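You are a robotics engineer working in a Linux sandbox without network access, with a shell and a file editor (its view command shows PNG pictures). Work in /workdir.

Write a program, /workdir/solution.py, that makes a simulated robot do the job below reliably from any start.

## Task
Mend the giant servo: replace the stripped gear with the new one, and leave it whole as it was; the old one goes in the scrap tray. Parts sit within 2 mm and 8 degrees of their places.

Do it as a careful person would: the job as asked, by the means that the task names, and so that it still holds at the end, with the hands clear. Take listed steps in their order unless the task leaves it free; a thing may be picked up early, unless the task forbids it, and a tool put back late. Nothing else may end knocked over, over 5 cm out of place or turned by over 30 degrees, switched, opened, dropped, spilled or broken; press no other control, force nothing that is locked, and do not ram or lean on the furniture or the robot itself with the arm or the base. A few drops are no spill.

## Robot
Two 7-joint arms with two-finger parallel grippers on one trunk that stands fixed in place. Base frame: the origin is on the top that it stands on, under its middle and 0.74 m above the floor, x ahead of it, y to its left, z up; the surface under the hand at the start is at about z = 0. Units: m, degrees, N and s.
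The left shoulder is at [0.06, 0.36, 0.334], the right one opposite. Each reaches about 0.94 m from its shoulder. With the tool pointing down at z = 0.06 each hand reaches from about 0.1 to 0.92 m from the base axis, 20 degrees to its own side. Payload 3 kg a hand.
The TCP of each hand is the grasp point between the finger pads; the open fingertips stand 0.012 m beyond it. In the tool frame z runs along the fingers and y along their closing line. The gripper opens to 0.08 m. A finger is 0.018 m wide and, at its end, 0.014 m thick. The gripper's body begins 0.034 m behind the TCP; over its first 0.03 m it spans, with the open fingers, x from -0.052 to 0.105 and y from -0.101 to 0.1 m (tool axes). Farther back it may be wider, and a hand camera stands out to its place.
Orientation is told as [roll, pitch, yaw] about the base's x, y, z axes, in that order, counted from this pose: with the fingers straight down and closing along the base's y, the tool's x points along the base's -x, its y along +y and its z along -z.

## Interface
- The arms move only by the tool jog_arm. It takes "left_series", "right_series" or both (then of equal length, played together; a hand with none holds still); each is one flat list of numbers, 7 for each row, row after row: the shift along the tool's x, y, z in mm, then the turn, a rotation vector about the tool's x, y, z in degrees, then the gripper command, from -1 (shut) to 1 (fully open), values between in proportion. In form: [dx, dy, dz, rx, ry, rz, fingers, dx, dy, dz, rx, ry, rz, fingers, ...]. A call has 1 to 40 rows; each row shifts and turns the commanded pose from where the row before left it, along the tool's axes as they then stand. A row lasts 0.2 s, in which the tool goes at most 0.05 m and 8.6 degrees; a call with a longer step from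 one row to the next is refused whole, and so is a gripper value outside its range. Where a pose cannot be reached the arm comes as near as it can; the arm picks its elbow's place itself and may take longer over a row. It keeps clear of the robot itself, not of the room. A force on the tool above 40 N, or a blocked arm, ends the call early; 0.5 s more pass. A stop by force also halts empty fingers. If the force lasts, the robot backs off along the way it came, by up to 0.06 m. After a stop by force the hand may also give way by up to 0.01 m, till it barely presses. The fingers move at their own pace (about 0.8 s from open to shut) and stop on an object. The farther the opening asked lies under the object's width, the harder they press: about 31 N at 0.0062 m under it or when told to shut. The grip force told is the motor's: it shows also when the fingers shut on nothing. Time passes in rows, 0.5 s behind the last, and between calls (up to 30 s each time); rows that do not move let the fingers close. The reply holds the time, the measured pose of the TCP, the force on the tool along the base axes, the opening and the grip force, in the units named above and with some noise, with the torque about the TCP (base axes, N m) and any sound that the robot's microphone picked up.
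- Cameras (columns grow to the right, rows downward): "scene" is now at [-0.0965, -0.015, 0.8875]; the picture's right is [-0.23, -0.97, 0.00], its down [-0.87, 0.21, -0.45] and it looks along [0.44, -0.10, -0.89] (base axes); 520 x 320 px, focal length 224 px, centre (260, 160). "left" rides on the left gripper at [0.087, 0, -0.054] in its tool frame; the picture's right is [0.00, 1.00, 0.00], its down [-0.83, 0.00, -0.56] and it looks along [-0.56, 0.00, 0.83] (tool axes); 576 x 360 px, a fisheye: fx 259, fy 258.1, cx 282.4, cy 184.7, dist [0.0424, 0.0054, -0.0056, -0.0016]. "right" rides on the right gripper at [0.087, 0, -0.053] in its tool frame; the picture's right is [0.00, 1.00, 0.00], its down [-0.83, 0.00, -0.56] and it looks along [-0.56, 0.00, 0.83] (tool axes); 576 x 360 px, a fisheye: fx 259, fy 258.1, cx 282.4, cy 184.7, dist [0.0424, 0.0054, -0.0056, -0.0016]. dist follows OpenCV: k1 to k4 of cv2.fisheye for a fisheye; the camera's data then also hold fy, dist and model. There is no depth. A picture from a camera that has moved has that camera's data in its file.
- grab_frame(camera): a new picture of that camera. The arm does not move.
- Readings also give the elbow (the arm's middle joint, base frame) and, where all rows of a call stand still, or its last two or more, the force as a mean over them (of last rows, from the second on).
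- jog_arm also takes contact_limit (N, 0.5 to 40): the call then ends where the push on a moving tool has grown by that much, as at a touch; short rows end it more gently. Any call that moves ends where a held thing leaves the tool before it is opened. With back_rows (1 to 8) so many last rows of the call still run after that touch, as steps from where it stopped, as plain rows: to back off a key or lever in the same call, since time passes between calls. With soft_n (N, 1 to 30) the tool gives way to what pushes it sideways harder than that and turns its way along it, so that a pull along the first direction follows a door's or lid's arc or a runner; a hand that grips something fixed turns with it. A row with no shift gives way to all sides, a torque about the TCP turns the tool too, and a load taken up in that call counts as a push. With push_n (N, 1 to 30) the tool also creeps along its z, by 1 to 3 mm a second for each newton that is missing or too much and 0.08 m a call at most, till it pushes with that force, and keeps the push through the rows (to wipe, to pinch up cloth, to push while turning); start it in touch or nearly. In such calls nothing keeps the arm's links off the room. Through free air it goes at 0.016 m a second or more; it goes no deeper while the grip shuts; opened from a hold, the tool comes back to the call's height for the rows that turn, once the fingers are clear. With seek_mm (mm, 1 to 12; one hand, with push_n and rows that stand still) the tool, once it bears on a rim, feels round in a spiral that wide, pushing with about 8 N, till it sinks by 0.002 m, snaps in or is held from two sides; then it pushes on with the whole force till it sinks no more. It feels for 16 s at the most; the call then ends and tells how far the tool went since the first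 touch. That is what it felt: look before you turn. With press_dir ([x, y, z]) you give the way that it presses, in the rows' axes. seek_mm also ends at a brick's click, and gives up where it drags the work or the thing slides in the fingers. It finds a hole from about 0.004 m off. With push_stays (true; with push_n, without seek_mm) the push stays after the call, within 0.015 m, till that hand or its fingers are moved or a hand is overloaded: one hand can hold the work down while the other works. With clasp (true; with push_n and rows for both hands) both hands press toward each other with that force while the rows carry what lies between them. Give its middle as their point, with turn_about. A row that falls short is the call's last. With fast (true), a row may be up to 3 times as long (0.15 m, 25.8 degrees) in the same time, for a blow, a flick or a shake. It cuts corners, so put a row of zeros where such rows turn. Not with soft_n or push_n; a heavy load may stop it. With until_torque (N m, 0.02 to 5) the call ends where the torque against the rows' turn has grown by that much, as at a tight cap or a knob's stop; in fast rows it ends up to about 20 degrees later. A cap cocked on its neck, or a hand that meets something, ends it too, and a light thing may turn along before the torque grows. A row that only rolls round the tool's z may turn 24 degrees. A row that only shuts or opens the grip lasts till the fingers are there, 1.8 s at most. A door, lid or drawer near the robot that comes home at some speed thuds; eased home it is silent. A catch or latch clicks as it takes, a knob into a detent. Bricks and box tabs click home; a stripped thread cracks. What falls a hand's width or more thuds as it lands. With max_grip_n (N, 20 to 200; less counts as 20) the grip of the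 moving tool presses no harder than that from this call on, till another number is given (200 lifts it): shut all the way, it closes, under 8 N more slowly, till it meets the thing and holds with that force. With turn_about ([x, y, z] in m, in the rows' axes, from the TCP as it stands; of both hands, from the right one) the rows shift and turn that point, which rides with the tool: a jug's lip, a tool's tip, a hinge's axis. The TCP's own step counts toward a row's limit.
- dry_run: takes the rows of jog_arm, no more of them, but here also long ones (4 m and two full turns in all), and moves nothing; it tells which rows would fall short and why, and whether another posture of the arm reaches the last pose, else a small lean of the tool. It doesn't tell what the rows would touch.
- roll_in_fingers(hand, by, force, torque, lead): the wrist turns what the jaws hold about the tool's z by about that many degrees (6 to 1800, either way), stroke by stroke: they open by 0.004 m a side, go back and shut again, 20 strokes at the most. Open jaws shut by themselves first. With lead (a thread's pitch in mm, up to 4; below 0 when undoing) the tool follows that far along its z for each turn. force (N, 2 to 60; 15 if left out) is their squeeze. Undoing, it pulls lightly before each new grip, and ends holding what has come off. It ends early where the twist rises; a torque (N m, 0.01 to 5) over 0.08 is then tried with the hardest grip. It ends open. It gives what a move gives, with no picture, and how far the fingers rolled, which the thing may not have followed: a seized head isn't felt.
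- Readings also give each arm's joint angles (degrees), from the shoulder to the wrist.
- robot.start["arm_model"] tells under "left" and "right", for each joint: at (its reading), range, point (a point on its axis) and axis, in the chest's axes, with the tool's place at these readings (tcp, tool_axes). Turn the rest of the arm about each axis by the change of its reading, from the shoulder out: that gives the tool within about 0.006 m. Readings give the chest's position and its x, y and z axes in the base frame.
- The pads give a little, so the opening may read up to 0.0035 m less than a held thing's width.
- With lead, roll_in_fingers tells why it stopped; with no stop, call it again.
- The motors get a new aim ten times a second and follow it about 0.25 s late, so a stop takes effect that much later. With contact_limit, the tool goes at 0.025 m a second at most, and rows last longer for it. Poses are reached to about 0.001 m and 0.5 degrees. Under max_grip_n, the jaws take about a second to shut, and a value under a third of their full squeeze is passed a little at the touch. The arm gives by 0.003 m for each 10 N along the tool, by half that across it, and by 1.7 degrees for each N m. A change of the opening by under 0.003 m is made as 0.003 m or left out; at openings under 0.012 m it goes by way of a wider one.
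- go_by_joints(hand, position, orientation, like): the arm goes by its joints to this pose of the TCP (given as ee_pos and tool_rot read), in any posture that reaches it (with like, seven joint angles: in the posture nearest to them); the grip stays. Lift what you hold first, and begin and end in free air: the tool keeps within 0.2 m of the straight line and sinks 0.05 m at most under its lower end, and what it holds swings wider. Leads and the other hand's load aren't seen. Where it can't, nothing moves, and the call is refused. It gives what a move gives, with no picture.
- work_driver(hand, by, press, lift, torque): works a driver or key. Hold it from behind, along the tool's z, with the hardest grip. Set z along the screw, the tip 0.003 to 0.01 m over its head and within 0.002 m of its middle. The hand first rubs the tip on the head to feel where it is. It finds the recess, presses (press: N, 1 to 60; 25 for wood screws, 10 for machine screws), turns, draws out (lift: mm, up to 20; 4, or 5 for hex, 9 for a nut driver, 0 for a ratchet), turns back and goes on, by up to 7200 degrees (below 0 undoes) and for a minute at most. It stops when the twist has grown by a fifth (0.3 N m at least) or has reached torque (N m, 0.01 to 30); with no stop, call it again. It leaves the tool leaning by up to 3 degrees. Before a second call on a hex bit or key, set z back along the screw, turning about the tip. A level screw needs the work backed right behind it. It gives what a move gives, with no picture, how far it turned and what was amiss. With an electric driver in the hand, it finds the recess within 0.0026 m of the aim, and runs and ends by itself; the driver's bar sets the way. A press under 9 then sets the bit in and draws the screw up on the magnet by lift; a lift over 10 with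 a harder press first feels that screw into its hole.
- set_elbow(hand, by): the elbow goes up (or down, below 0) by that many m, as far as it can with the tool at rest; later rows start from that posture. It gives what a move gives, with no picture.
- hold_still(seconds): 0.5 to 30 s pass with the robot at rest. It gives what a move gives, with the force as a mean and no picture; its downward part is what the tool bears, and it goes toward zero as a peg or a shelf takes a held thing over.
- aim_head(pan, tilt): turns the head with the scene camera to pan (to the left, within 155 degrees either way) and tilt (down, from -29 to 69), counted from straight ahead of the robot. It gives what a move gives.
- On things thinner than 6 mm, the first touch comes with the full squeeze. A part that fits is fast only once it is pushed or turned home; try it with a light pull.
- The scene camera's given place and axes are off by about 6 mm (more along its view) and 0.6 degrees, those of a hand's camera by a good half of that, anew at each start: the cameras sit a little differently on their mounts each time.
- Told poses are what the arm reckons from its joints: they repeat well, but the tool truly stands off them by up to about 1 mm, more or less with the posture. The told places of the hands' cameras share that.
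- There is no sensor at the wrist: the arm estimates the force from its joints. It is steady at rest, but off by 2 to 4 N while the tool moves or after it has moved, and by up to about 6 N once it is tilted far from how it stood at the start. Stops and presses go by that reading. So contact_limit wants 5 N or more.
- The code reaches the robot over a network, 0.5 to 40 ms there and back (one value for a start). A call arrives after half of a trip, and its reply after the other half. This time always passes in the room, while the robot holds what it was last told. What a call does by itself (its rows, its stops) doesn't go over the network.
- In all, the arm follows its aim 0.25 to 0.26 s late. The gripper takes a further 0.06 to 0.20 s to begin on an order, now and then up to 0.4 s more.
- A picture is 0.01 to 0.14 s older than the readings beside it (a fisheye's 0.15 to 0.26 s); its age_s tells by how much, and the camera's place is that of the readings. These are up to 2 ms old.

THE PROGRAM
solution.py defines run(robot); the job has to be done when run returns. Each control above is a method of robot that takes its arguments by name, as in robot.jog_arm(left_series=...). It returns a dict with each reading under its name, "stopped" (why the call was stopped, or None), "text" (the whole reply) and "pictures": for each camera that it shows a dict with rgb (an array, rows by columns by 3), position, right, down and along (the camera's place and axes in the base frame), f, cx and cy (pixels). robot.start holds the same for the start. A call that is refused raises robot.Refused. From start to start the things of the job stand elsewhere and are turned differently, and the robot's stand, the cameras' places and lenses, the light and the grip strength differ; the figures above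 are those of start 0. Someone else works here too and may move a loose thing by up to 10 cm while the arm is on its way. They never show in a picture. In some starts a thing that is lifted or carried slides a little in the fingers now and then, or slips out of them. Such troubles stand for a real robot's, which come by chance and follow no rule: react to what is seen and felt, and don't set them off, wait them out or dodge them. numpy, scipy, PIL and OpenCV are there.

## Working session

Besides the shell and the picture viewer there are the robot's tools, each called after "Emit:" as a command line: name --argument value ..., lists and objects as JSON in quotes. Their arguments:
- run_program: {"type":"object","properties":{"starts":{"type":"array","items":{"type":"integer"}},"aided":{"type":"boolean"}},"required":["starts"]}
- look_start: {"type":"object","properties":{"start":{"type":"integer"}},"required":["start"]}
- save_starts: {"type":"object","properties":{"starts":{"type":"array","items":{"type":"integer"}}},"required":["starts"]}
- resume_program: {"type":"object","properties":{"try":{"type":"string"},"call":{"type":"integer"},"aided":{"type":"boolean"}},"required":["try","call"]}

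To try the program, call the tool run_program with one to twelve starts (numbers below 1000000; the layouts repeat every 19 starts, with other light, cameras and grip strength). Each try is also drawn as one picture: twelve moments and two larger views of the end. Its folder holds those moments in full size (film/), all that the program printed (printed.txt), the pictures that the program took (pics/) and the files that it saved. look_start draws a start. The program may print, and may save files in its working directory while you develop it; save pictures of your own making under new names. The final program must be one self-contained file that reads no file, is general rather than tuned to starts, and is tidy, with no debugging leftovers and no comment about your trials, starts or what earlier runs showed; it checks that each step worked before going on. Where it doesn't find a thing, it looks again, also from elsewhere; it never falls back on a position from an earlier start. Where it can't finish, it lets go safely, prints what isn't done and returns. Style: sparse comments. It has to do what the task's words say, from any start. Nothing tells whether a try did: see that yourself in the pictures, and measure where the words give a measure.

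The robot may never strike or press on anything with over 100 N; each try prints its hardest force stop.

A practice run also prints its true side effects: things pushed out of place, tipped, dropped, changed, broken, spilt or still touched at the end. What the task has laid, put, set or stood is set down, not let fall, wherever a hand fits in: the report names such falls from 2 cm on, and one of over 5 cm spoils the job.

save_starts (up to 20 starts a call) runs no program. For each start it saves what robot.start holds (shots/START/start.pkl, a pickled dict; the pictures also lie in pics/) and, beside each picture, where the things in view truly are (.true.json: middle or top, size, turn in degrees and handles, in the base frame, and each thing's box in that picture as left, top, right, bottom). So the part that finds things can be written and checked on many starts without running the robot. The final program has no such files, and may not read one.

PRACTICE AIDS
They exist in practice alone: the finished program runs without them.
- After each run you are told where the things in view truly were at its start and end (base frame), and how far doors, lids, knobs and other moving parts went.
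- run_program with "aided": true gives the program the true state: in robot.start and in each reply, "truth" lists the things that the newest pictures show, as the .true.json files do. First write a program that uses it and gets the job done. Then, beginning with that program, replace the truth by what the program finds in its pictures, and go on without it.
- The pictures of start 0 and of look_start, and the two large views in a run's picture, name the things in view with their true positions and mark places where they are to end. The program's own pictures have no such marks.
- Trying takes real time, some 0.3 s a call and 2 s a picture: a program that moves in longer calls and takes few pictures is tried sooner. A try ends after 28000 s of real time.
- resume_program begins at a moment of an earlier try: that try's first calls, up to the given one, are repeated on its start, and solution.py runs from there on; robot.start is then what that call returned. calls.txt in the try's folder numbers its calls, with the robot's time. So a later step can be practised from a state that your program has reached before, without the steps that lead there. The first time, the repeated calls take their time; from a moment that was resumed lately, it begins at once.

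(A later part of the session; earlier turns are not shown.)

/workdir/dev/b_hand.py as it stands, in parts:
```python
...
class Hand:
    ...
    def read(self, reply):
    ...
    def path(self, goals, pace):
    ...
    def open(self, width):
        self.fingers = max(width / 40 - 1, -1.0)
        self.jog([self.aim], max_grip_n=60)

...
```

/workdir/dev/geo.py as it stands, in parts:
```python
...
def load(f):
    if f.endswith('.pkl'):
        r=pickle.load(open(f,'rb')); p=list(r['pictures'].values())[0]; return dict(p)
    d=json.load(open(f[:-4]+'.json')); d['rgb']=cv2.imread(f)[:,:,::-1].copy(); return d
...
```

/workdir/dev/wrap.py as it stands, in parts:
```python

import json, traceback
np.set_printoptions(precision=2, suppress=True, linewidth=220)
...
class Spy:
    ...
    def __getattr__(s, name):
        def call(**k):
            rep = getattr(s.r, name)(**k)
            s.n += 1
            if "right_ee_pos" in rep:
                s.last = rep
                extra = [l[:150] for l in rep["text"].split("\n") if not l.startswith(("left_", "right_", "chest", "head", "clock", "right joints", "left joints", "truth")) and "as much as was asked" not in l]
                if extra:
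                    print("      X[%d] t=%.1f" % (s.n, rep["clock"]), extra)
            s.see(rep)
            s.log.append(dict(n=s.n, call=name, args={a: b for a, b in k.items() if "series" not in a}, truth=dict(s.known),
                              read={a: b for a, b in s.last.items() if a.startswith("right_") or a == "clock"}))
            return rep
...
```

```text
      X[239] t=320.0 ['stops so far: 1, the hardest at 40 N']
[240] servo [275.86 108.92   0.    89.96] 0.969
END t=320 calls=240 {'new gear': [275, 129, 79, -90.0, 0], 'gear cover': [275, 110, 83, -90.0, 0], 'servo wheel': [275, 91, 107, -87.0, 0], 'giant servo leaflet': [575, 85, 133, -83.0, 0], 'scrap tray': [355, -140, 26, -90.0, 0], 'giant servo': [275, 110, 54, -90.0, 0], 'output gear': [275, 91, 96, -90.0, 0], 'stripped gear': [356, -139, 24, -180.0, 0], 'brass gear': [274, 110, 84, -90.0, 0]}

start 7: the program ran to its end; ended at 321 s after 233 calls; force stops 0; side effects: none; picture: runs/016_start7/film.png
truly, at the start (base frame, m): new gear middle [0.255, -0.04, 0.03], turned -90.0 degrees; output gear middle [0.275, 0.091, 0.096], turned -90.0 degrees; gear cover middle [0.275, 0.11, 0.083], turned -90.0 degrees; servo wheel middle [0.275, 0.091, 0.107], turned -90.0 degrees; scrap tray top [0.355, -0.14, 0.019], turned -90.0 degrees; scrap tray middle [0.355, -0.14, 0.026], turned -90.0 degrees; giant servo leaflet middle [0.565, 0.125, 0.133], turned -94.0 degrees; club t-shirt middle [0.444, -0.365, 0.035], its own corners (two of the hem, then the upper outer ends) [[0.363, -0.361, 0.002], [0.439, -0.342, 0.001], [0.46, -0.463, 0.001], [0.383, -0.292, 0.003]], the middle of its top edge [0.535, -0.418, 0.002], 17% lying open; servo board middle [0.315, 0.11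, 0.015], turned -90.0 degrees; giant servo middle [0.275, 0.11, 0.054], turned -90.0 degrees
truly, at the end (base frame, m): gear cover middle [0.275, 0.11, 0.083], turned -90.0 degrees; servo wheel middle [0.275, 0.09, 0.107], turned -53.0 degrees; stripped gear middle [0.354, -0.14, 0.024], turned -180.0 degrees; scrap tray top [0.355, -0.14, 0.019], turned -90.0 degrees; giant servo middle [0.275, 0.11, 0.054], turned -90.0 degrees; servo board middle [0.315, 0.11, 0.015], turned -90.0 degrees; giant servo leaflet middle [0.565, 0.125, 0.133], turned -94.0 degrees; scrap tray middle [0.355, -0.14, 0.026], turned -90.0 degrees
 gear cover [344, 266, 45, -90.0, 0] rel [ 0.8 -1.5 -8. ]
      T[184] gear cover [274, 140, 137, -90.0, 0] rel [ 1.2 -1.3 -8. ]
[185] servo [273.45 111.05   0.    90.3 ] 0.925
      T[186] gear cover [274, 110, 98, -90.0, 0] rel [ 1.2 -1.2 -8.6]
      T[187] gear cover [275, 109, 98, -90.0, 0] rel [ 1.2 -2.1 -8.7]
      T[188] gear cover [274, 110, 99, -90.0, 0] rel [ 0.6 -1.9 -8.2]
      T[190] gear cover [274, 109, 99, -90.0, 0] rel [ 0.8 -1.8 -7.9]
      T[192] gear cover [274, 110, 84, -90.0, 0] rel [ 0.6 -1.4 -8.2]
[192] insert True [-0.05  0.04  1.1   0.1   0.1   0.  ] [-0.5 -0.5  0.8]
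      X[193] t=267.1 ['heard: snap']
      T[193] gear cover [275, 110, 83, -90.0, 0] rel [ 1.5 -1.3 -8.3]
[193] press [ 0.05 -0.06  0.2   0.1   0.1   0.  ] [-0.5 -1.   0.6] heard: snap
[197] measured wheel [346.1   16.63  15.    90.2 ] 0.0
[205] SLIP wheel missed the wheel [345.9  16.6  28.3  90.3   0.1   0. ]
[210] LIES [275. -21.  22. -55.   0.]
[212] measured wheel [274.22 -18.73  15.5   88.48] 1.0
      T[219] servo wheel [275, -20, 22, -55.0, 0] rel [ 0.6 -1.3 -7.3]
[219] gripped [274.4 -18.7  29.3  88.5   0.2   0. ] [ -0.03   0.   -13.8 ] 30.4 [ 0.7  0.2 -0.2]
      T[221] servo wheel [275, -21, 39, -55.0, 0] rel [ 0.5 -2.3 -7. ]
      T[223] servo wheel [274, 139, 138, -53.0, 0] rel [ 1.3 -2.  -7.9]
[224] servo [273.58 111.17   0.    90.36] 0.951
      T[225] servo wheel [273, 90, 118, -53.0, 0] rel [ 0.1 -2.4 -7.9]
      T[226] servo wheel [275, 90, 118, -53.0, 0] rel [ 1.2 -2.5 -7.7]
      T[228] servo wheel [275, 90, 108, -53.0, 0] rel [ 0.8 -2.6 -8.2]
[228] insert True [ 0.5   0.3   1.4  -0.26  0.2   0.2 ] [ 1.2  0.8 -0.1]
      X[229] t=317.3 ['heard: snap']
      T[229] output gear [275, 91, 96, -90.0, 2] rel [  1.1  -2.4 -18.9]
      T[229] servo wheel [275, 91, 107, -53.0, 2] rel [ 1.1 -2.4 -7.9]
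[229] press [ 0.2   1.1   0.1  -0.26  0.1   0.2 ] [ 1.1  1.7 -0.1] heard: snap
      T[230] output gear [275, 90, 96, -90.0, 0] rel [  1.2  -2.2 -18.5]
      T[230] servo wheel [275, 90, 107, -53.0, 0] rel [ 1.2 -2.2 -7.5]
[233] servo [273.48 111.25   0.    90.26] 0.943
END t=321 calls=233 {'new gear': [274, 129, 79, -90.0, 0], 'output gear': [275, 90, 96, -90.0, 0], 'gear cover': [275, 110, 83, -90.0, 0], 'servo wheel': [275, 90, 107, -53.0, 0], 'scrap tray': [355, -140, 26, -90.0, 0], 'giant servo leaflet': [565, 125, 133, -94.0, 0], 'giant servo': [275, 110, 54, -90.0, 0], 'stripped gear': [354, -140, 24, -180.0, 0], 'brass gear': [275, 109, 84, -90.0, 0]}

start 8: the program ran to its end; ended at 309 s after 227 calls; force stops 0; side effects: none; picture: runs/016_start8/film.png
truly, at the start (base frame, m): new gear middle [0.255, -0.04, 0.03], turned -90.0 degrees; gear cover middle [0.275, 0.11, 0.083], turned -90.0 degrees; servo wheel middle [0.275, 0.091, 0.107], turned -90.0 degrees; scrap tray top [0.355, -0.14, 0.019], turned -90.0 degrees; scrap tray middle [0.355, -0.14, 0.026], turned -90.0 degrees; giant servo leaflet middle [0.581, 0.144, 0.133], turned -98.0 degrees; club t-shirt middle [0.444, -0.365, 0.035], its own corners (two of the hem, then the upper outer ends) [[0.363, -0.36, 0.002], [0.439, -0.342, 0.001], [0.46, -0.463, 0.001], [0.383, -0.292, 0.003]], the middle of its top edge [0.536, -0.418, 0.002], 17% lying open; servo board middle [0.315, 0.11, 0.015], turned -90.0 degrees; giant servo middle [0.275, 0.11, 0.054], turned -90.0 degrees
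truly, at the end (base frame, m): gear cover middle [0.274, 0.11, 0.083], turned -90.0 degrees; servo wheel middle [0.274, 0.091, 0.107], turned -88.0 degrees; stripped gear middle [0.353, -0.139, 0.024], turned 180.0 degrees; scrap tray top [0.355, -0.14, 0.019], turned -90.0 degrees; giant servo middle [0.274, 0.11, 0.054], turned -90.0 degrees; servo board middle [0.315, 0.11, 0.015], turned -90.0 degrees; giant servo leaflet middle [0.581, 0.144, 0.133], turned -98.0 degrees; scrap tray middle [0.355, -0.14, 0.026], turned -90.0 degrees
, 0] rel [-0.1 -0.6 -8. ]
      T[194] gear cover [274, 109, 99, -90.0, 0] rel [-0.1 -0.9 -7.5]
      T[195] gear cover [273, 110, 99, -90.0, 0] rel [-1.1 -0.7 -7. ]
      T[196] gear cover [274, 109, 99, -90.0, 0] rel [-0.2 -0.8 -7.2]
      T[198] gear cover [274, 110, 84, -90.0, 0] rel [-0.9 -0.1 -7.7]
[198] insert True [ 0.56 -0.15  1.2   0.05  0.    0.  ] [ 0.5 -0.1  0. ]
      X[199] t=272.4 ['heard: snap']
      T[199] new gear [274, 128, 79, -90.0, 0] rel [ -1.   17.7 -11.6]
      T[199] output gear [274, 91, 96, -104.0, 0] rel [ -1.  -19.3   5.4]
      T[199] gear cover [274, 110, 83, -90.0, 0] rel [-1.  -0.3 -7.6]
      T[199] giant servo [274, 110, 54, -90.0, 0] 
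[199] press [0.66 0.05 0.1  0.05 0.   0.  ] [ 0.4 -0.3 -0.2] heard: snap
[203] measured wheel [345.9   15.78  15.    87.67] 0.883
      T[211] servo wheel [345, 15, 22, -90.0, 2] rel [-1.1 -0.8 -7. ]
[211] gripped [346.1  15.8  29.   87.9   0.    0.1] [ -0.03   0.   -14.  ] 30.5 [ 0.  -0.8 -0.8]
      T[213] servo wheel [345, 15, 38, -90.0, 2] rel [-0.3 -0.3 -7.5]
      T[215] servo wheel [271, 139, 138, -87.0, 2] rel [-1.  -0.6 -7.1]
[216] servo [274.12 109.59   0.    90.11] 0.965
      T[217] servo wheel [271, 90, 118, -87.0, 2] rel [-0.4 -0.8 -7.1]
      T[218] servo wheel [274, 90, 118, -87.0, 2] rel [-0.7 -0.4 -7.1]
      T[219] servo wheel [273, 90, 118, -87.0, 2] rel [-0.9 -1.  -7.1]
      T[222] output gear [274, 91, 96, -104.0, 1] rel [ -1.   -0.4 -19.8]
      T[222] servo wheel [274, 91, 109, -87.0, 2] rel [-1.  -0.4 -6.8]
[222] insert True [ 0.84  0.68  0.8  -0.01  0.    0.  ] [-0.2 -0.8  1.5]
      X[223] t=305.0 ['heard: snap']
      T[223] new gear [274, 129, 79, -90.0, 0] 
      T[223] output gear [274, 91, 96, -104.0, 2] rel [ -1.3  -0.4 -18.4]
      T[223] servo wheel [275, 91, 107, -88.0, 2] rel [-0.3 -0.4 -7.4]
[223] press [ 1.14  0.68 -0.6  -0.11 -0.1  -0.4 ] [ 3.7 -1.   0.8] heard: snap
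      T[224] output gear [274, 91, 96, -104.0, 0] rel [ -0.4  -0.1 -18.1]
      T[224] servo wheel [274, 91, 107, -88.0, 0] rel [-0.4 -0.1 -7.1]
[227] servo [274.06 109.62   0.    90.07] 0.963
END t=309 calls=227 {'new gear': [274, 129, 79, -90.0, 0], 'gear cover': [274, 110, 83, -90.0, 0], 'servo wheel': [274, 91, 107, -88.0, 0], 'scrap tray': [355, -140, 26, -90.0, 0], 'giant servo leaflet': [581, 144, 133, -98.0, 0], 'giant servo': [274, 110, 54, -90.0, 0], 'output gear': [274, 91, 96, -104.0, 0], 'stripped gear': [353, -139, 24, 180.0, 0], 'brass gear': [274, 110, 84, -107.0, 0]}

start 9: the program ran to its end; ended at 298 s after 219 calls; force stops 0; side effects: none; picture: runs/016_start9/film.png
truly, at the start (base frame, m): new gear middle [0.255, -0.04, 0.03], turned -90.0 degrees; gear cover middle [0.275, 0.11, 0.083], turned -90.0 degrees; servo wheel middle [0.275, 0.091, 0.107], turned -90.0 degrees; scrap tray top [0.355, -0.14, 0.019], turned -90.0 degrees; giant servo leaflet middle [0.585, 0.213, 0.133], turned -82.0 degrees; scrap tray middle [0.355, -0.14, 0.026], turned -90.0 degrees; club t-shirt middle [0.444, -0.365, 0.035], its own corners (two of the hem, then the upper outer ends) [[0.363, -0.36, 0.002], [0.439, -0.342, 0.001], [0.46, -0.463, 0.001], [0.383, -0.292, 0.003]], the middle of its top edge [0.536, -0.418, 0.002], 17% lying open
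truly, at the end (base frame, m): gear cover middle [0.275, 0.11, 0.083], turned -90.0 degrees; servo wheel middle [0.275, 0.09, 0.107], turned -89.0 degrees; stripped gear middle [0.354, -0.14, 0.024], turned 180.0 degrees; scrap tray top [0.355, -0.14, 0.019], turned -90.0 degrees; giant servo middle [0.275, 0.11, 0.054], turned -90.0 degrees; servo board middle [0.315, 0.11, 0.015], turned -90.0 degrees; scrap tray middle [0.355, -0.14, 0.026], turned -90.0 degrees; giant servo leaflet middle [0.585, 0.213, 0.133], turned -82.0 degrees
5, -90.0, 0] rel [-0.6 -1.  -7.7]
      T[184] gear cover [275, 138, 137, -90.0, 0] rel [-0.4 -0.8 -7.9]
[185] servo [275.39 110.24   0.    90.3 ] 0.94
      T[186] gear cover [274, 109, 98, -90.0, 0] rel [-1.  -0.1 -8.1]
      T[187] gear cover [274, 110, 98, -90.0, 0] rel [-1.2 -0.1 -7.8]
      T[189] gear cover [275, 110, 84, -90.0, 0] rel [-0.4 -0.4 -7.6]
[189] insert True [ 0.01  0.25  1.4  -0.1  -0.1   0.2 ] [-0.4  0.9 -0.1]
      X[190] t=262.0 ['heard: snap']
      T[190] new gear [274, 129, 79, -90.0, 0] rel [ -1.2  18.7 -11.2]
      T[190] gear cover [275, 110, 83, -90.0, 0] rel [-0.2 -0.3 -7.2]
[190] press [-0.19  0.15  0.   -0.1  -0.2   0.1 ] [-0.3  1.  -0.7] heard: snap
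[194] measured wheel [347.54  15.6   15.    89.02] 0.967
      T[202] servo wheel [347, 14, 22, -90.0, 0] rel [-0.1 -1.  -7.1]
[202] gripped [347.1  15.   29.1  89.   -0.3   0. ] [  0.6  -0.  -14.1] 30.8 [-0.5 -0.4 -0.8]
      T[204] servo wheel [348, 14, 38, -90.0, 0] rel [ 0.1 -1.1 -7.1]
      T[206] servo wheel [274, 138, 138, -89.0, 0] rel [-0.9 -1.2 -7.1]
[207] servo [275.53 110.06   0.    90.18] 0.983
      T[208] servo wheel [274, 88, 118, -89.0, 0] rel [-0.7 -1.1 -7.4]
      T[209] servo wheel [275, 90, 118, -89.0, 0] rel [-0.9 -1.  -7. ]
      T[211] servo wheel [275, 89, 118, -89.0, 0] rel [-0.8 -1.  -7.3]
      T[212] servo wheel [274, 89, 118, -89.0, 0] rel [-0.7 -1.3 -7.3]
      T[214] output gear [275, 90, 96, -90.0, 0] rel [ -0.1  -1.3 -19.8]
      T[214] servo wheel [275, 90, 108, -89.0, 0] rel [-0.1 -1.3 -7.8]
[214] insert True [-0.49  0.74  0.7   0.22 -0.1   0.2 ] [-1.2  0.6  1.3]
      X[215] t=294.0 ['heard: snap']
      T[215] new gear [275, 129, 79, -90.0, 0] 
      T[215] output gear [275, 91, 96, -90.0, 1] rel [ -0.4  -0.9 -18.8]
      T[215] servo wheel [275, 91, 107, -89.0, 1] rel [-0.4 -0.9 -7.8]
[215] press [-0.19  1.34 -0.3   0.22 -0.3   0.2 ] [-1.4  3.   0.7] heard: snap
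      T[216] output gear [275, 90, 96, -90.0, 0] rel [ -0.3  -0.8 -18.5]
      T[216] servo wheel [275, 90, 107, -89.0, 0] rel [-0.3 -0.8 -7.5]
[219] servo [275.32 110.16   0.    90.18] 0.987
END t=298 calls=219 {'new gear': [275, 129, 79, -90.0, 0], 'gear cover': [275, 110, 83, -90.0, 0], 'servo wheel': [275, 90, 107, -89.0, 0], 'giant servo leaflet': [585, 213, 133, -82.0, 0], 'scrap tray': [355, -140, 26, -90.0, 0], 'giant servo': [275, 110, 54, -90.0, 0], 'output gear': [275, 90, 96, -90.0, 0], 'stripped gear': [354, -140, 24, 180.0, 0], 'brass gear': [275, 110, 84, -90.0, 0]}

start 13: the program ran to its end; ended at 318 s after 237 calls; force stops 0; side effects: none; picture: runs/016_start13/film.png
truly, at the start (base frame, m): new gear middle [0.205, -0.04, 0.03], turned -90.0 degrees; gear cover middle [0.225, 0.11, 0.083], turned -90.0 degrees; servo wheel middle [0.225, 0.091, 0.107], turned -90.0 degrees; scrap tray top [0.305, -0.14, 0.019], turned -90.0 degrees; giant servo leaflet middle [0.529, 0.102, 0.133], turned -90.0 degrees; scrap tray middle [0.305, -0.14, 0.026], turned -90.0 degrees; club t-shirt middle [0.394, -0.365, 0.035], its own corners (two of the hem, then the upper outer ends) [[0.313, -0.361, 0.002], [0.389, -0.342, 0.001], [0.41, -0.463, 0.001], [0.333, -0.292, 0.003]], the middle of its top edge [0.485, -0.418, 0.002], 17% lying open
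truly, at the end (base frame, m): new gear middle [0.225, 0.129, 0.079], turned -82.0 degrees; gear cover middle [0.225, 0.11, 0.083], turned -90.0 degrees; servo wheel middle [0.225, 0.091, 0.107], turned -89.0 degrees; stripped gear middle [0.304, -0.14, 0.024], turned 180.0 degrees; scrap tray top [0.305, -0.14, 0.019], turned -90.0 degrees; giant servo middle [0.225, 0.11, 0.054], turned -90.0 degrees; servo board middle [0.265, 0.11, 0.015], turned -90.0 degrees; giant servo leaflet middle [0.529, 0.102, 0.133], turned -90.0 degrees; scrap tray middle [0.305, -0.14, 0.026], turned -90.0 degrees
02] gear cover [224, 110, 98, -90.0, 0] rel [-0.5 -0.3 -9. ]
      T[203] gear cover [224, 111, 98, -90.0, 0] rel [-0.6 -0.5 -8.8]
      T[204] gear cover [224, 110, 98, -90.0, 0] rel [-0.5  0.  -8.5]
      T[205] gear cover [224, 111, 99, -90.0, 0] rel [-0.4 -0.3 -8.5]
      T[207] gear cover [225, 110, 84, -90.0, 0] rel [ 0.2 -0.8 -8.5]
[207] insert True [ 0.27  0.06  1.5   0.28  0.1  -0.1 ] [ 1.  -0.9  1. ]
      X[208] t=281.2 ['heard: snap']
      T[208] gear cover [225, 110, 83, -90.0, 0] rel [ 0.  -0.2 -8.1]
[208] press [ 0.47 -0.54  0.1   0.28  0.   -0.1 ] [ 0.8 -0.2  0.7] heard: snap
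[212] measured wheel [295.78  15.54  15.    89.42] 0.967
      T[220] servo wheel [296, 16, 22, -90.0, 3] rel [-0.3 -0.2 -6.9]
[220] gripped [296.3  16.2  28.9  89.7   0.   -0.1] [ -0.66   0.   -13.9 ] 30.6 [ 0.9 -0.3  1.1]
      T[222] servo wheel [296, 15, 38, -90.0, 3] rel [-0.1 -1.1 -6.8]
      T[223] servo wheel [296, 16, 38, -90.0, 3] rel [-0.1 -0.1 -6.8]
      T[224] servo wheel [223, 139, 138, -90.0, 3] rel [-0.5 -0.8 -6.8]
[225] servo [224.5  110.17   0.    89.93] 0.978
      T[226] servo wheel [223, 91, 119, -89.0, 3] rel [ 0.1 -0.5 -6.1]
      T[227] servo wheel [225, 91, 118, -90.0, 3] rel [-0.2 -0.6 -7. ]
      T[228] servo wheel [224, 92, 118, -89.0, 3] rel [ 0.1 -0.6 -6.9]
      T[229] servo wheel [225, 91, 118, -89.0, 3] rel [-0.2 -0.5 -6.9]
      T[230] servo wheel [224, 92, 118, -89.0, 3] rel [-0.1 -0.7 -6.9]
      T[232] output gear [224, 91, 96, -90.0, 3] rel [  0.1  -1.3 -19. ]
      T[232] servo wheel [224, 92, 109, -89.0, 3] rel [ 0.1 -0.3 -6. ]
[232] insert True [-0.58  0.37  0.1   0.27  0.3  -0.1 ] [0.5 0.9 1.2]
      X[233] t=314.3 ['heard: snap']
      T[233] output gear [225, 91, 96, -90.0, 4] rel [  0.5  -1.5 -18. ]
      T[233] servo wheel [224, 92, 107, -89.0, 4] rel [-0.5 -0.5 -7. ]
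[233] press [ 0.02  0.57 -0.9   0.27  0.3  -0.2 ] [-0.1  0.3  3. ] heard: snap
      T[234] output gear [225, 91, 96, -90.0, 0] rel [  0.7  -1.  -17.6]
      T[234] servo wheel [225, 91, 107, -89.0, 0] rel [ 0.7 -1.  -6.6]
[237] servo [224.6  110.25   0.    89.94] 0.98
END t=318 calls=237 {'new gear': [225, 129, 79, -82.0, 0], 'gear cover': [225, 110, 83, -90.0, 0], 'servo wheel': [225, 91, 107, -89.0, 0], 'giant servo leaflet': [529, 102, 133, -90.0, 0], 'scrap tray': [305, -140, 26, -90.0, 0], 'giant servo': [225, 110, 54, -90.0, 0], 'output gear': [225, 91, 96, -90.0, 0], 'stripped gear': [304, -140, 24, 180.0, 0], 'brass gear': [225, 110, 84, -90.0, 0]}

start 15: the program ran to its end; ended at 268 s after 196 calls; force stops 1, the hardest at 40 N; side effects: none; picture: runs/016_start15/film.png
truly, at the start (base frame, m): new gear middle [0.255, -0.04, 0.03], turned -90.0 degrees; gear cover middle [0.275, 0.11, 0.083], turned -90.0 degrees; servo wheel middle [0.275, 0.091, 0.107], turned -90.0 degrees; scrap tray top [0.355, -0.14, 0.019], turned -90.0 degrees; giant servo leaflet middle [0.594, 0.092, 0.133], turned -87.0 degrees; scrap tray middle [0.355, -0.14, 0.026], turned -90.0 degrees; giant servo middle [0.275, 0.11, 0.054], turned -90.0 degrees; servo board middle [0.315, 0.11, 0.015], turned -90.0 degrees; club t-shirt middle [0.444, -0.365, 0.035], its own corners (two of the hem, then the upper outer ends) [[0.363, -0.361, 0.002], [0.439, -0.342, 0.001], [0.46, -0.463, 0.001], [0.383, -0.292, 0.003]], the middle of its top edge [0.535, -0.418, 0.002], 17% lying open
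truly, at the end (base frame, m): new gear middle [0.275, 0.129, 0.079], turned -90.0 degrees; brass gear middle [0.275, 0.11, 0.084], turned -90.0 degrees; output gear middle [0.275, 0.091, 0.096], turned -89.0 degrees; gear cover middle [0.418, 0.274, 0.029], turned -75.0 degrees; servo wheel middle [0.348, 0.014, 0.022], turned -108.0 degrees; scrap tray top [0.355, -0.14, 0.019], turned -90.0 degrees; giant servo middle [0.275, 0.11, 0.054], turned -90.0 degrees; servo board middle [0.315, 0.11, 0.015], turned -90.0 degrees; giant servo leaflet middle [0.594, 0.092, 0.133], turned -87.0 degrees
far: 1, the hardest at 40 N']
      X[180] t=253.0 ['stops so far: 1, the hardest at 40 N']
[181] measured cover [347.61 266.18  15.    90.21] 0.585
      X[182] t=255.2 ['stops so far: 1, the hardest at 40 N']
      X[183] t=257.3 ['stops so far: 1, the hardest at 40 N']
      X[184] t=258.4 ['stops so far: 1, the hardest at 40 N']
      X[185] t=260.1 ['stops so far: 1, the hardest at 40 N']
      T[185] gear cover [347, 265, 29, -90.0, 0] rel [-0.7 -1.  -7.8]
[185] gripped [347.7 266.   36.8  90.2  -0.1   0. ] [  0.18   0.   -21.8 ] 34.8 [0.2 1.9 0. ]
      X[187] t=262.0 ['stops so far: 1, the hardest at 40 N']
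      T[187] gear cover [347, 265, 45, -90.0, 0] rel [-0.8 -1.2 -7.6]
      X[189] t=263.4 ['stops so far: 1, the hardest at 40 N', 'stopped in row 5 (right hand): the held thing left the tool; the commanded pose is now the measured one']
      T[189] gear cover [401, 270, 37, -75.0, 128] 
[189] SLIP cover stopped in row 5 (right hand): the held thing left the tool; the commanded pose is now the measured one [347.6 266.3 144.8  90.2   0.2   0. ]
      T[190] gear cover [402, 270, 37, -75.0, 132] 
      X[191] t=264.8 ['stops so far: 1, the hardest at 40 N']
      T[191] gear cover [418, 274, 29, -75.0, 180] 
      X[192] t=265.7 ['stops so far: 1, the hardest at 40 N']
      X[193] t=267.8 ['stops so far: 1, the hardest at 40 N']
[194] LIES [418. 274.  29. -75. 180.]
ed else Trouble)(self.stopped)
<run_path>.Slip: stopped in row 5 (right hand): the held thing left the tool; the commanded pose is now the measured one

During handling of the above exception, another exception occurred:

Traceback (most recent call last):
  File "solution.py", line 611, in run
    _run(spy)
    ~~~~^^^^^
  File "solution.py", line 605, in <lambda>
    _run = globals().get("run") or (lambda robot: Job(robot).run())
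                                                  ~~~~~~~~~~~~~~^^
  File "solution.py", line 557, in run
    self.shift(part, self.fit)
    ~~~~~~~~~~^^^^^^^^^^^^^^^^
  File "solution.py", line 539, in shift
    raise Trouble("tilted")
<run_path>.Trouble: tilted

END t=268 calls=196 {'new gear': [275, 129, 79, -90.0, 0], 'gear cover': [418, 274, 29, -75.0, 180], 'servo wheel': [348, 14, 22, -108.0, 0], 'giant servo leaflet': [594, 92, 133, -87.0, 0], 'scrap tray': [355, -140, 26, -90.0, 0], 'giant servo': [275, 110, 54, -90.0, 0], 'output gear': [275, 91, 96, -89.0, 0], 'stripped gear': [355, -139, 24, -180.0, 0], 'brass gear': [275, 110, 84, -90.0, 0]}

start 19: the program ran to its end; ended at 65 s after 53 calls; force stops 0; side effects: giant cover is still touched; picture: runs/016_start19/film.png
truly, at the start (base frame, m): new gear middle [0.255, -0.14, 0.03], turned -90.0 degrees; output gear middle [0.275, -0.009, 0.096], turned -90.0 degrees; gear cover middle [0.275, 0.01, 0.083], turned -90.0 degrees; servo wheel middle [0.275, -0.009, 0.107], turned -90.0 degrees; scrap tray top [0.355, -0.24, 0.019], turned -90.0 degrees; giant servo leaflet middle [0.589, 0.096, 0.133], turned -86.0 degrees; scrap tray middle [0.355, -0.24, 0.026], turned -90.0 degrees; club t-shirt middle [0.444, -0.465, 0.035], its own corners (two of the hem, then the upper outer ends) [[0.363, -0.46, 0.002], [0.439, -0.442, 0.001], [0.46, -0.563, 0.001], [0.383, -0.392, 0.003]], the middle of its top edge [0.536, -0.518, 0.002], 17% lying open; servo board middle [0.315, 0.01, 0.015], turned -90.0 degrees; giant servo middle [0.275, 0.01, 0.054], turned -90.0 degrees; carbon arm middle [0.659, -0.685, 0.213], turned -176.0 degrees
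truly, at the end (base frame, m): new gear middle [0.255, -0.14, 0.03], turned -90.0 degrees; output gear middle [0.275, -0.009, 0.096], turned -90.0 degrees; gear cover middle [0.275, 0.011, 0.084], turned -90.0 degrees; servo wheel middle [0.346, -0.085, 0.022], turned -90.0 degrees; scrap tray top [0.355, -0.24, 0.019], turned -90.0 degrees; giant servo middle [0.275, 0.01, 0.054], turned -90.0 degrees; servo board middle [0.315, 0.01, 0.015], turned -90.0 degrees; scrap tray middle [0.355, -0.24, 0.026], turned -90.0 degrees; giant servo leaflet middle [0.589, 0.096, 0.133], turned -86.0 degrees; drone prop middle [0.44, 0.823, 0.136], turned 178.0 degrees
     T[41] gear cover [274, 10, 86, -90.0, 3] rel [ 0.1  0.3 -8. ]
[41] rock 2 [-0.44 -1.08  2.8   0.09  0.3  -2.6 ] [-0.7 -0.1 -2.5]
      T[42] output gear [275, -9, 96, -90.0, 0] rel [  0.6 -18.5   1.9]
      T[42] gear cover [274, 10, 86, -90.0, 0] rel [-0.4  0.5 -8.1]
[42] rock 3 [ 0.06 -1.28  2.9   0.19  0.1   0.1 ] [ 1.3 -0.4 -0.4]
      T[43] gear cover [274, 10, 87, -90.0, 2] rel [ 0.1  0.4 -7.8]
[43] rock 4 [-0.44 -1.18  3.6   0.29  0.    2.3 ] [-0.9 -0.5 -1.4]
      T[44] gear cover [275, 10, 86, -90.0, 3] rel [ 0.3  0.7 -8.6]
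[44] rock 5 [ 0.36 -1.48  3.4   0.19  0.2  -2.3 ] [-0.3  0.1 -2.3]
      T[45] gear cover [274, 11, 87, -90.0, 1] rel [ 0.   0.9 -8. ]
[45] rock 6 [-0.34 -0.68  3.8   0.19  0.1  -0.1 ] [ 0.3  0.1 -0.9]
      T[46] gear cover [274, 11, 87, -90.0, 2] rel [-0.7  0.6 -7.9]
[46] rock 7 [ 0.36 -0.38  3.7   0.29  0.    2.6 ] [ 0.5  0.  -0.3]
      T[47] gear cover [275, 11, 87, -90.0, 3] rel [ 0.6  1.  -8.6]
[47] rock 8 [ 0.06 -0.78  4.4   0.29  0.2  -2.5 ] [-0.6  0.  -1.4]
      T[48] gear cover [274, 11, 87, -90.0, 0] rel [ 0.1  0.8 -8.5]
[48] rock 9 [-0.44 -0.58  4.3   0.29  0.1   0.1 ] [-0.2  0.  -0.9]
      T[49] gear cover [274, 11, 87, -90.0, 2] rel [-0.2  0.7 -8.4]
[49] rock 10 [-0.14 -0.48  4.2   0.29  0.    2.3 ] [ 0.5  0.5 -1.5]
      T[50] gear cover [275, 10, 88, -90.0, 3] rel [ 0.4  0.2 -8.1]
[50] rock 11 [ 0.26 -0.98  4.9   0.19  0.3  -2.5 ] [ 0.3  1.5 -1.8]
      T[51] gear cover [275, 11, 84, -90.0, 1] rel [ 0.4  1.1 -8.6]
cent call last):
  File "solution.py", line 611, in run
    _run(spy)
    ~~~~^^^^^
  File "solution.py", line 605, in <lambda>
    _run = globals().get("run") or (lambda robot: Job(robot).run())
                                                  ~~~~~~~~~~~~~~^^
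  File "solution.py", line 553, in run
    self.shift(part, lambda part: self.set_down(part, shifted(home, *spot, z=MAT)))
    ~~~~~~~~~~^^^^^^^^^^^^^^^^^^^^^^^^^^^^^^^^^^^^^^^^^^^^^^^^^^^^^^^^^^^^^^^^^^^^^
  File "solution.py", line 524, in shift
    self.take_off(part)
    ~~~~~~~~~~~~~^^^^^^
  File "solution.py", line 448, in take_off
    raise Trouble("the cover does not come off")
<run_path>.Trouble: the cover does not come off

END t=65 calls=53 {'new gear': [255, -140, 30, -90.0, 0], 'output gear': [275, -9, 96, -90.0, 0], 'gear cover': [275, 11, 84, -90.0, 1], 'servo wheel': [346, -85, 22, -90.0, 0], 'giant servo leaflet': [589, 96, 133, -86.0, 0], 'scrap tray': [355, -240, 26, -90.0, 0], 'giant servo': [275, 10, 54, -90.0, 0]}
```

```bash
cd /workdir; python3 - <<'E'
s=open('dev/wrap.py').read()
s=s.replace('import json, traceback','import json, traceback, builtins\n_f = open("dev.txt", "w")\n\n\ndef print(*a):\n    builtins.print(*a, file=_f, flush=True)\n    if str(a[0]).startswith(("Not", "Done")):\n        builtins.print(*a)\n\n')
s=s.replace('"left joints", "truth")','"left joints", "truth", "stops so far")')
open('dev/wrap.py','w').write(s)
E
cat > dev/ev.py <<'E'
import sys,json,numpy as np,re,os
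np.set_printoptions(precision=1,suppress=True,linewidth=200)
W={'servo wheel':30.7,'gear cover':34.6}
for d in sys.argv[1:]:
    L=json.load(open(d+'/log.json'));print('==',d,len(L))
    prev=None;ref={}
    for e in L:
        r=e['read'];p=np.array(r['right_ee_pos'])*1000;w=r['right_gripper_width']*1000;yaw=r['right_tool_rot'][2];pit=r['right_tool_rot'][1]
        for n,t in e['truth'].items():
            if prev is None or n not in prev['truth']: continue
            o=prev['truth'][n];rel=np.array(t[:3])-p;held=np.linalg.norm(rel[:2])<12 and abs(rel[2])<30 and abs(w-W.get(n,26.3))<1.5 and r['right_grip_force']>10
            c,s=np.cos(np.radians(yaw)),np.sin(np.radians(yaw));loc=np.array([c*rel[0]+s*rel[1],-s*rel[0]+c*rel[1],rel[2],(t[3]-yaw+180)%360-180,t[4]])
            if held and t!=o:
                if n in ref:
                    dd=loc-ref[n];dd[3]=(dd[3]+180)%360-180
                    if (np.abs(dd)>[1.8,1.8,1.8,2.5,2.5]).any() and abs(pit-ref['pit'])<1 and not(n=='output gear' and abs(w-26.3)>2): print('  slide',e['n'],n,dd,'z',p[2].round());ref[n]=loc
                else: ref[n]=loc;ref['pit']=pit
            elif not held:
                was=ref.pop(n,None)
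                if was is None and (np.linalg.norm(np.array(t[:3])-o[:3])>3 or abs(t[3]-o[3])>4): print('  moved',e['n'],n,o,'->',t,'hand',p)
        for nt in e.get('notes',[]):
            if nt[0] in('SLIP','LIES'): print('  ',e['n'],str(nt)[:170])
        prev=e
    f=d+'/dev.txt' if os.path.exists(d+'/dev.txt') else d+'/printed.txt'
    for l in open(f):
        if 'X[' in l and ('stopped in' in l or 'reach' in l or 'thud' in l): print('  ',l.strip().replace("'stops so far: 1, the hardest at 40 N'",'')[:150])
E
python3 dev/ev.py runs/016_start*
```

```text
== runs/016_start1 196
  slide 103 stripped gear [  0.3   0.1  -0.6 -22.1  -1. ] z 40.0
== runs/016_start13 237
  slide 124 new gear [-1.8  0.1 -0.5  7.9  0. ] z 145.0
== runs/016_start15 196
  slide 29 servo wheel [  0.4   0.6   0.5 -18.    0. ] z 38.0
   158 ['SLIP', 'output gear', 'missed the output gear', [346.8, 201.1, 27.7, 90.2, -0.1, 0.0]]
   163 ['LIES', [346.0, 201.0, 26.0, -89.0, 0.0]]
   189 ['SLIP', 'cover', 'stopped in row 5 (right hand): the held thing left the tool; the commanded pose is now the measured one', [347.6, 266.29999999999995, 144.8, 90.2, 0.2,
  moved 191 gear cover [402, 270, 37, -75.0, 132] -> [418, 274, 29, -75.0, 180] hand [347.7 266.5 145. ]
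   194 ['LIES', [418.0, 274.0, 29.0, -75.0, 180.0]]
   X[158] t=216.2 [, 'stopped in row 1 (right hand): the force on the tool passed its limit at 40 N (the readings are from after the stop); the commanded
   X[189] t=263.4 [, 'stopped in row 5 (right hand): the held thing left the tool; the commanded pose is now the measured one']
== runs/016_start19 53
== runs/016_start2 218
   X[105] t=143.4 [, 'stopped in row 1 (right hand): the force on the tool passed its limit at 40 N (the readings are from after the stop); the commanded
== runs/016_start3 211
   X[69] t=92.7 [, 'stopped in row 1 (right hand): the force on the tool passed its limit at 40 N (the readings are from after the stop); the commanded p
== runs/016_start4 226
  slide 123 new gear [-0.4  0.2  0.3 -3.   0. ] z 145.0
  slide 193 gear cover [ -0.4   0.7 -16.4   1.    0. ] z 53.0
== runs/016_start5 246
== runs/016_start6 240
  slide 46 gear cover [ 0.2 -0.2  0.3  0.1 -3. ] z 94.0
   X[108] t=142.7 [, 'stopped in row 1 (right hand): the force on the tool passed its limit at 40 N (the readings are from after the stop); the commanded
== runs/016_start7 233
  moved 130 servo wheel [347, 15, 22, -90.0, 0] -> [275, -21, 22, -55.0, 0] hand [344.4  24.6  65.4]
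   205 ['SLIP', 'wheel', 'missed the wheel', [345.9, 16.6, 28.299999999999997, 90.3, 0.1, 0.0]]
   210 ['LIES', [275.0, -21.0, 22.0, -55.0, 0.0]]
== runs/016_start8 227
  slide 145 brass gear [ -0.8   0.6   0.7 -17.    0. ] z 145.0
  slide 168 output gear [ -0.4   0.6  -0.2 -15.   -1. ] z 114.0
== runs/016_start9 219
```

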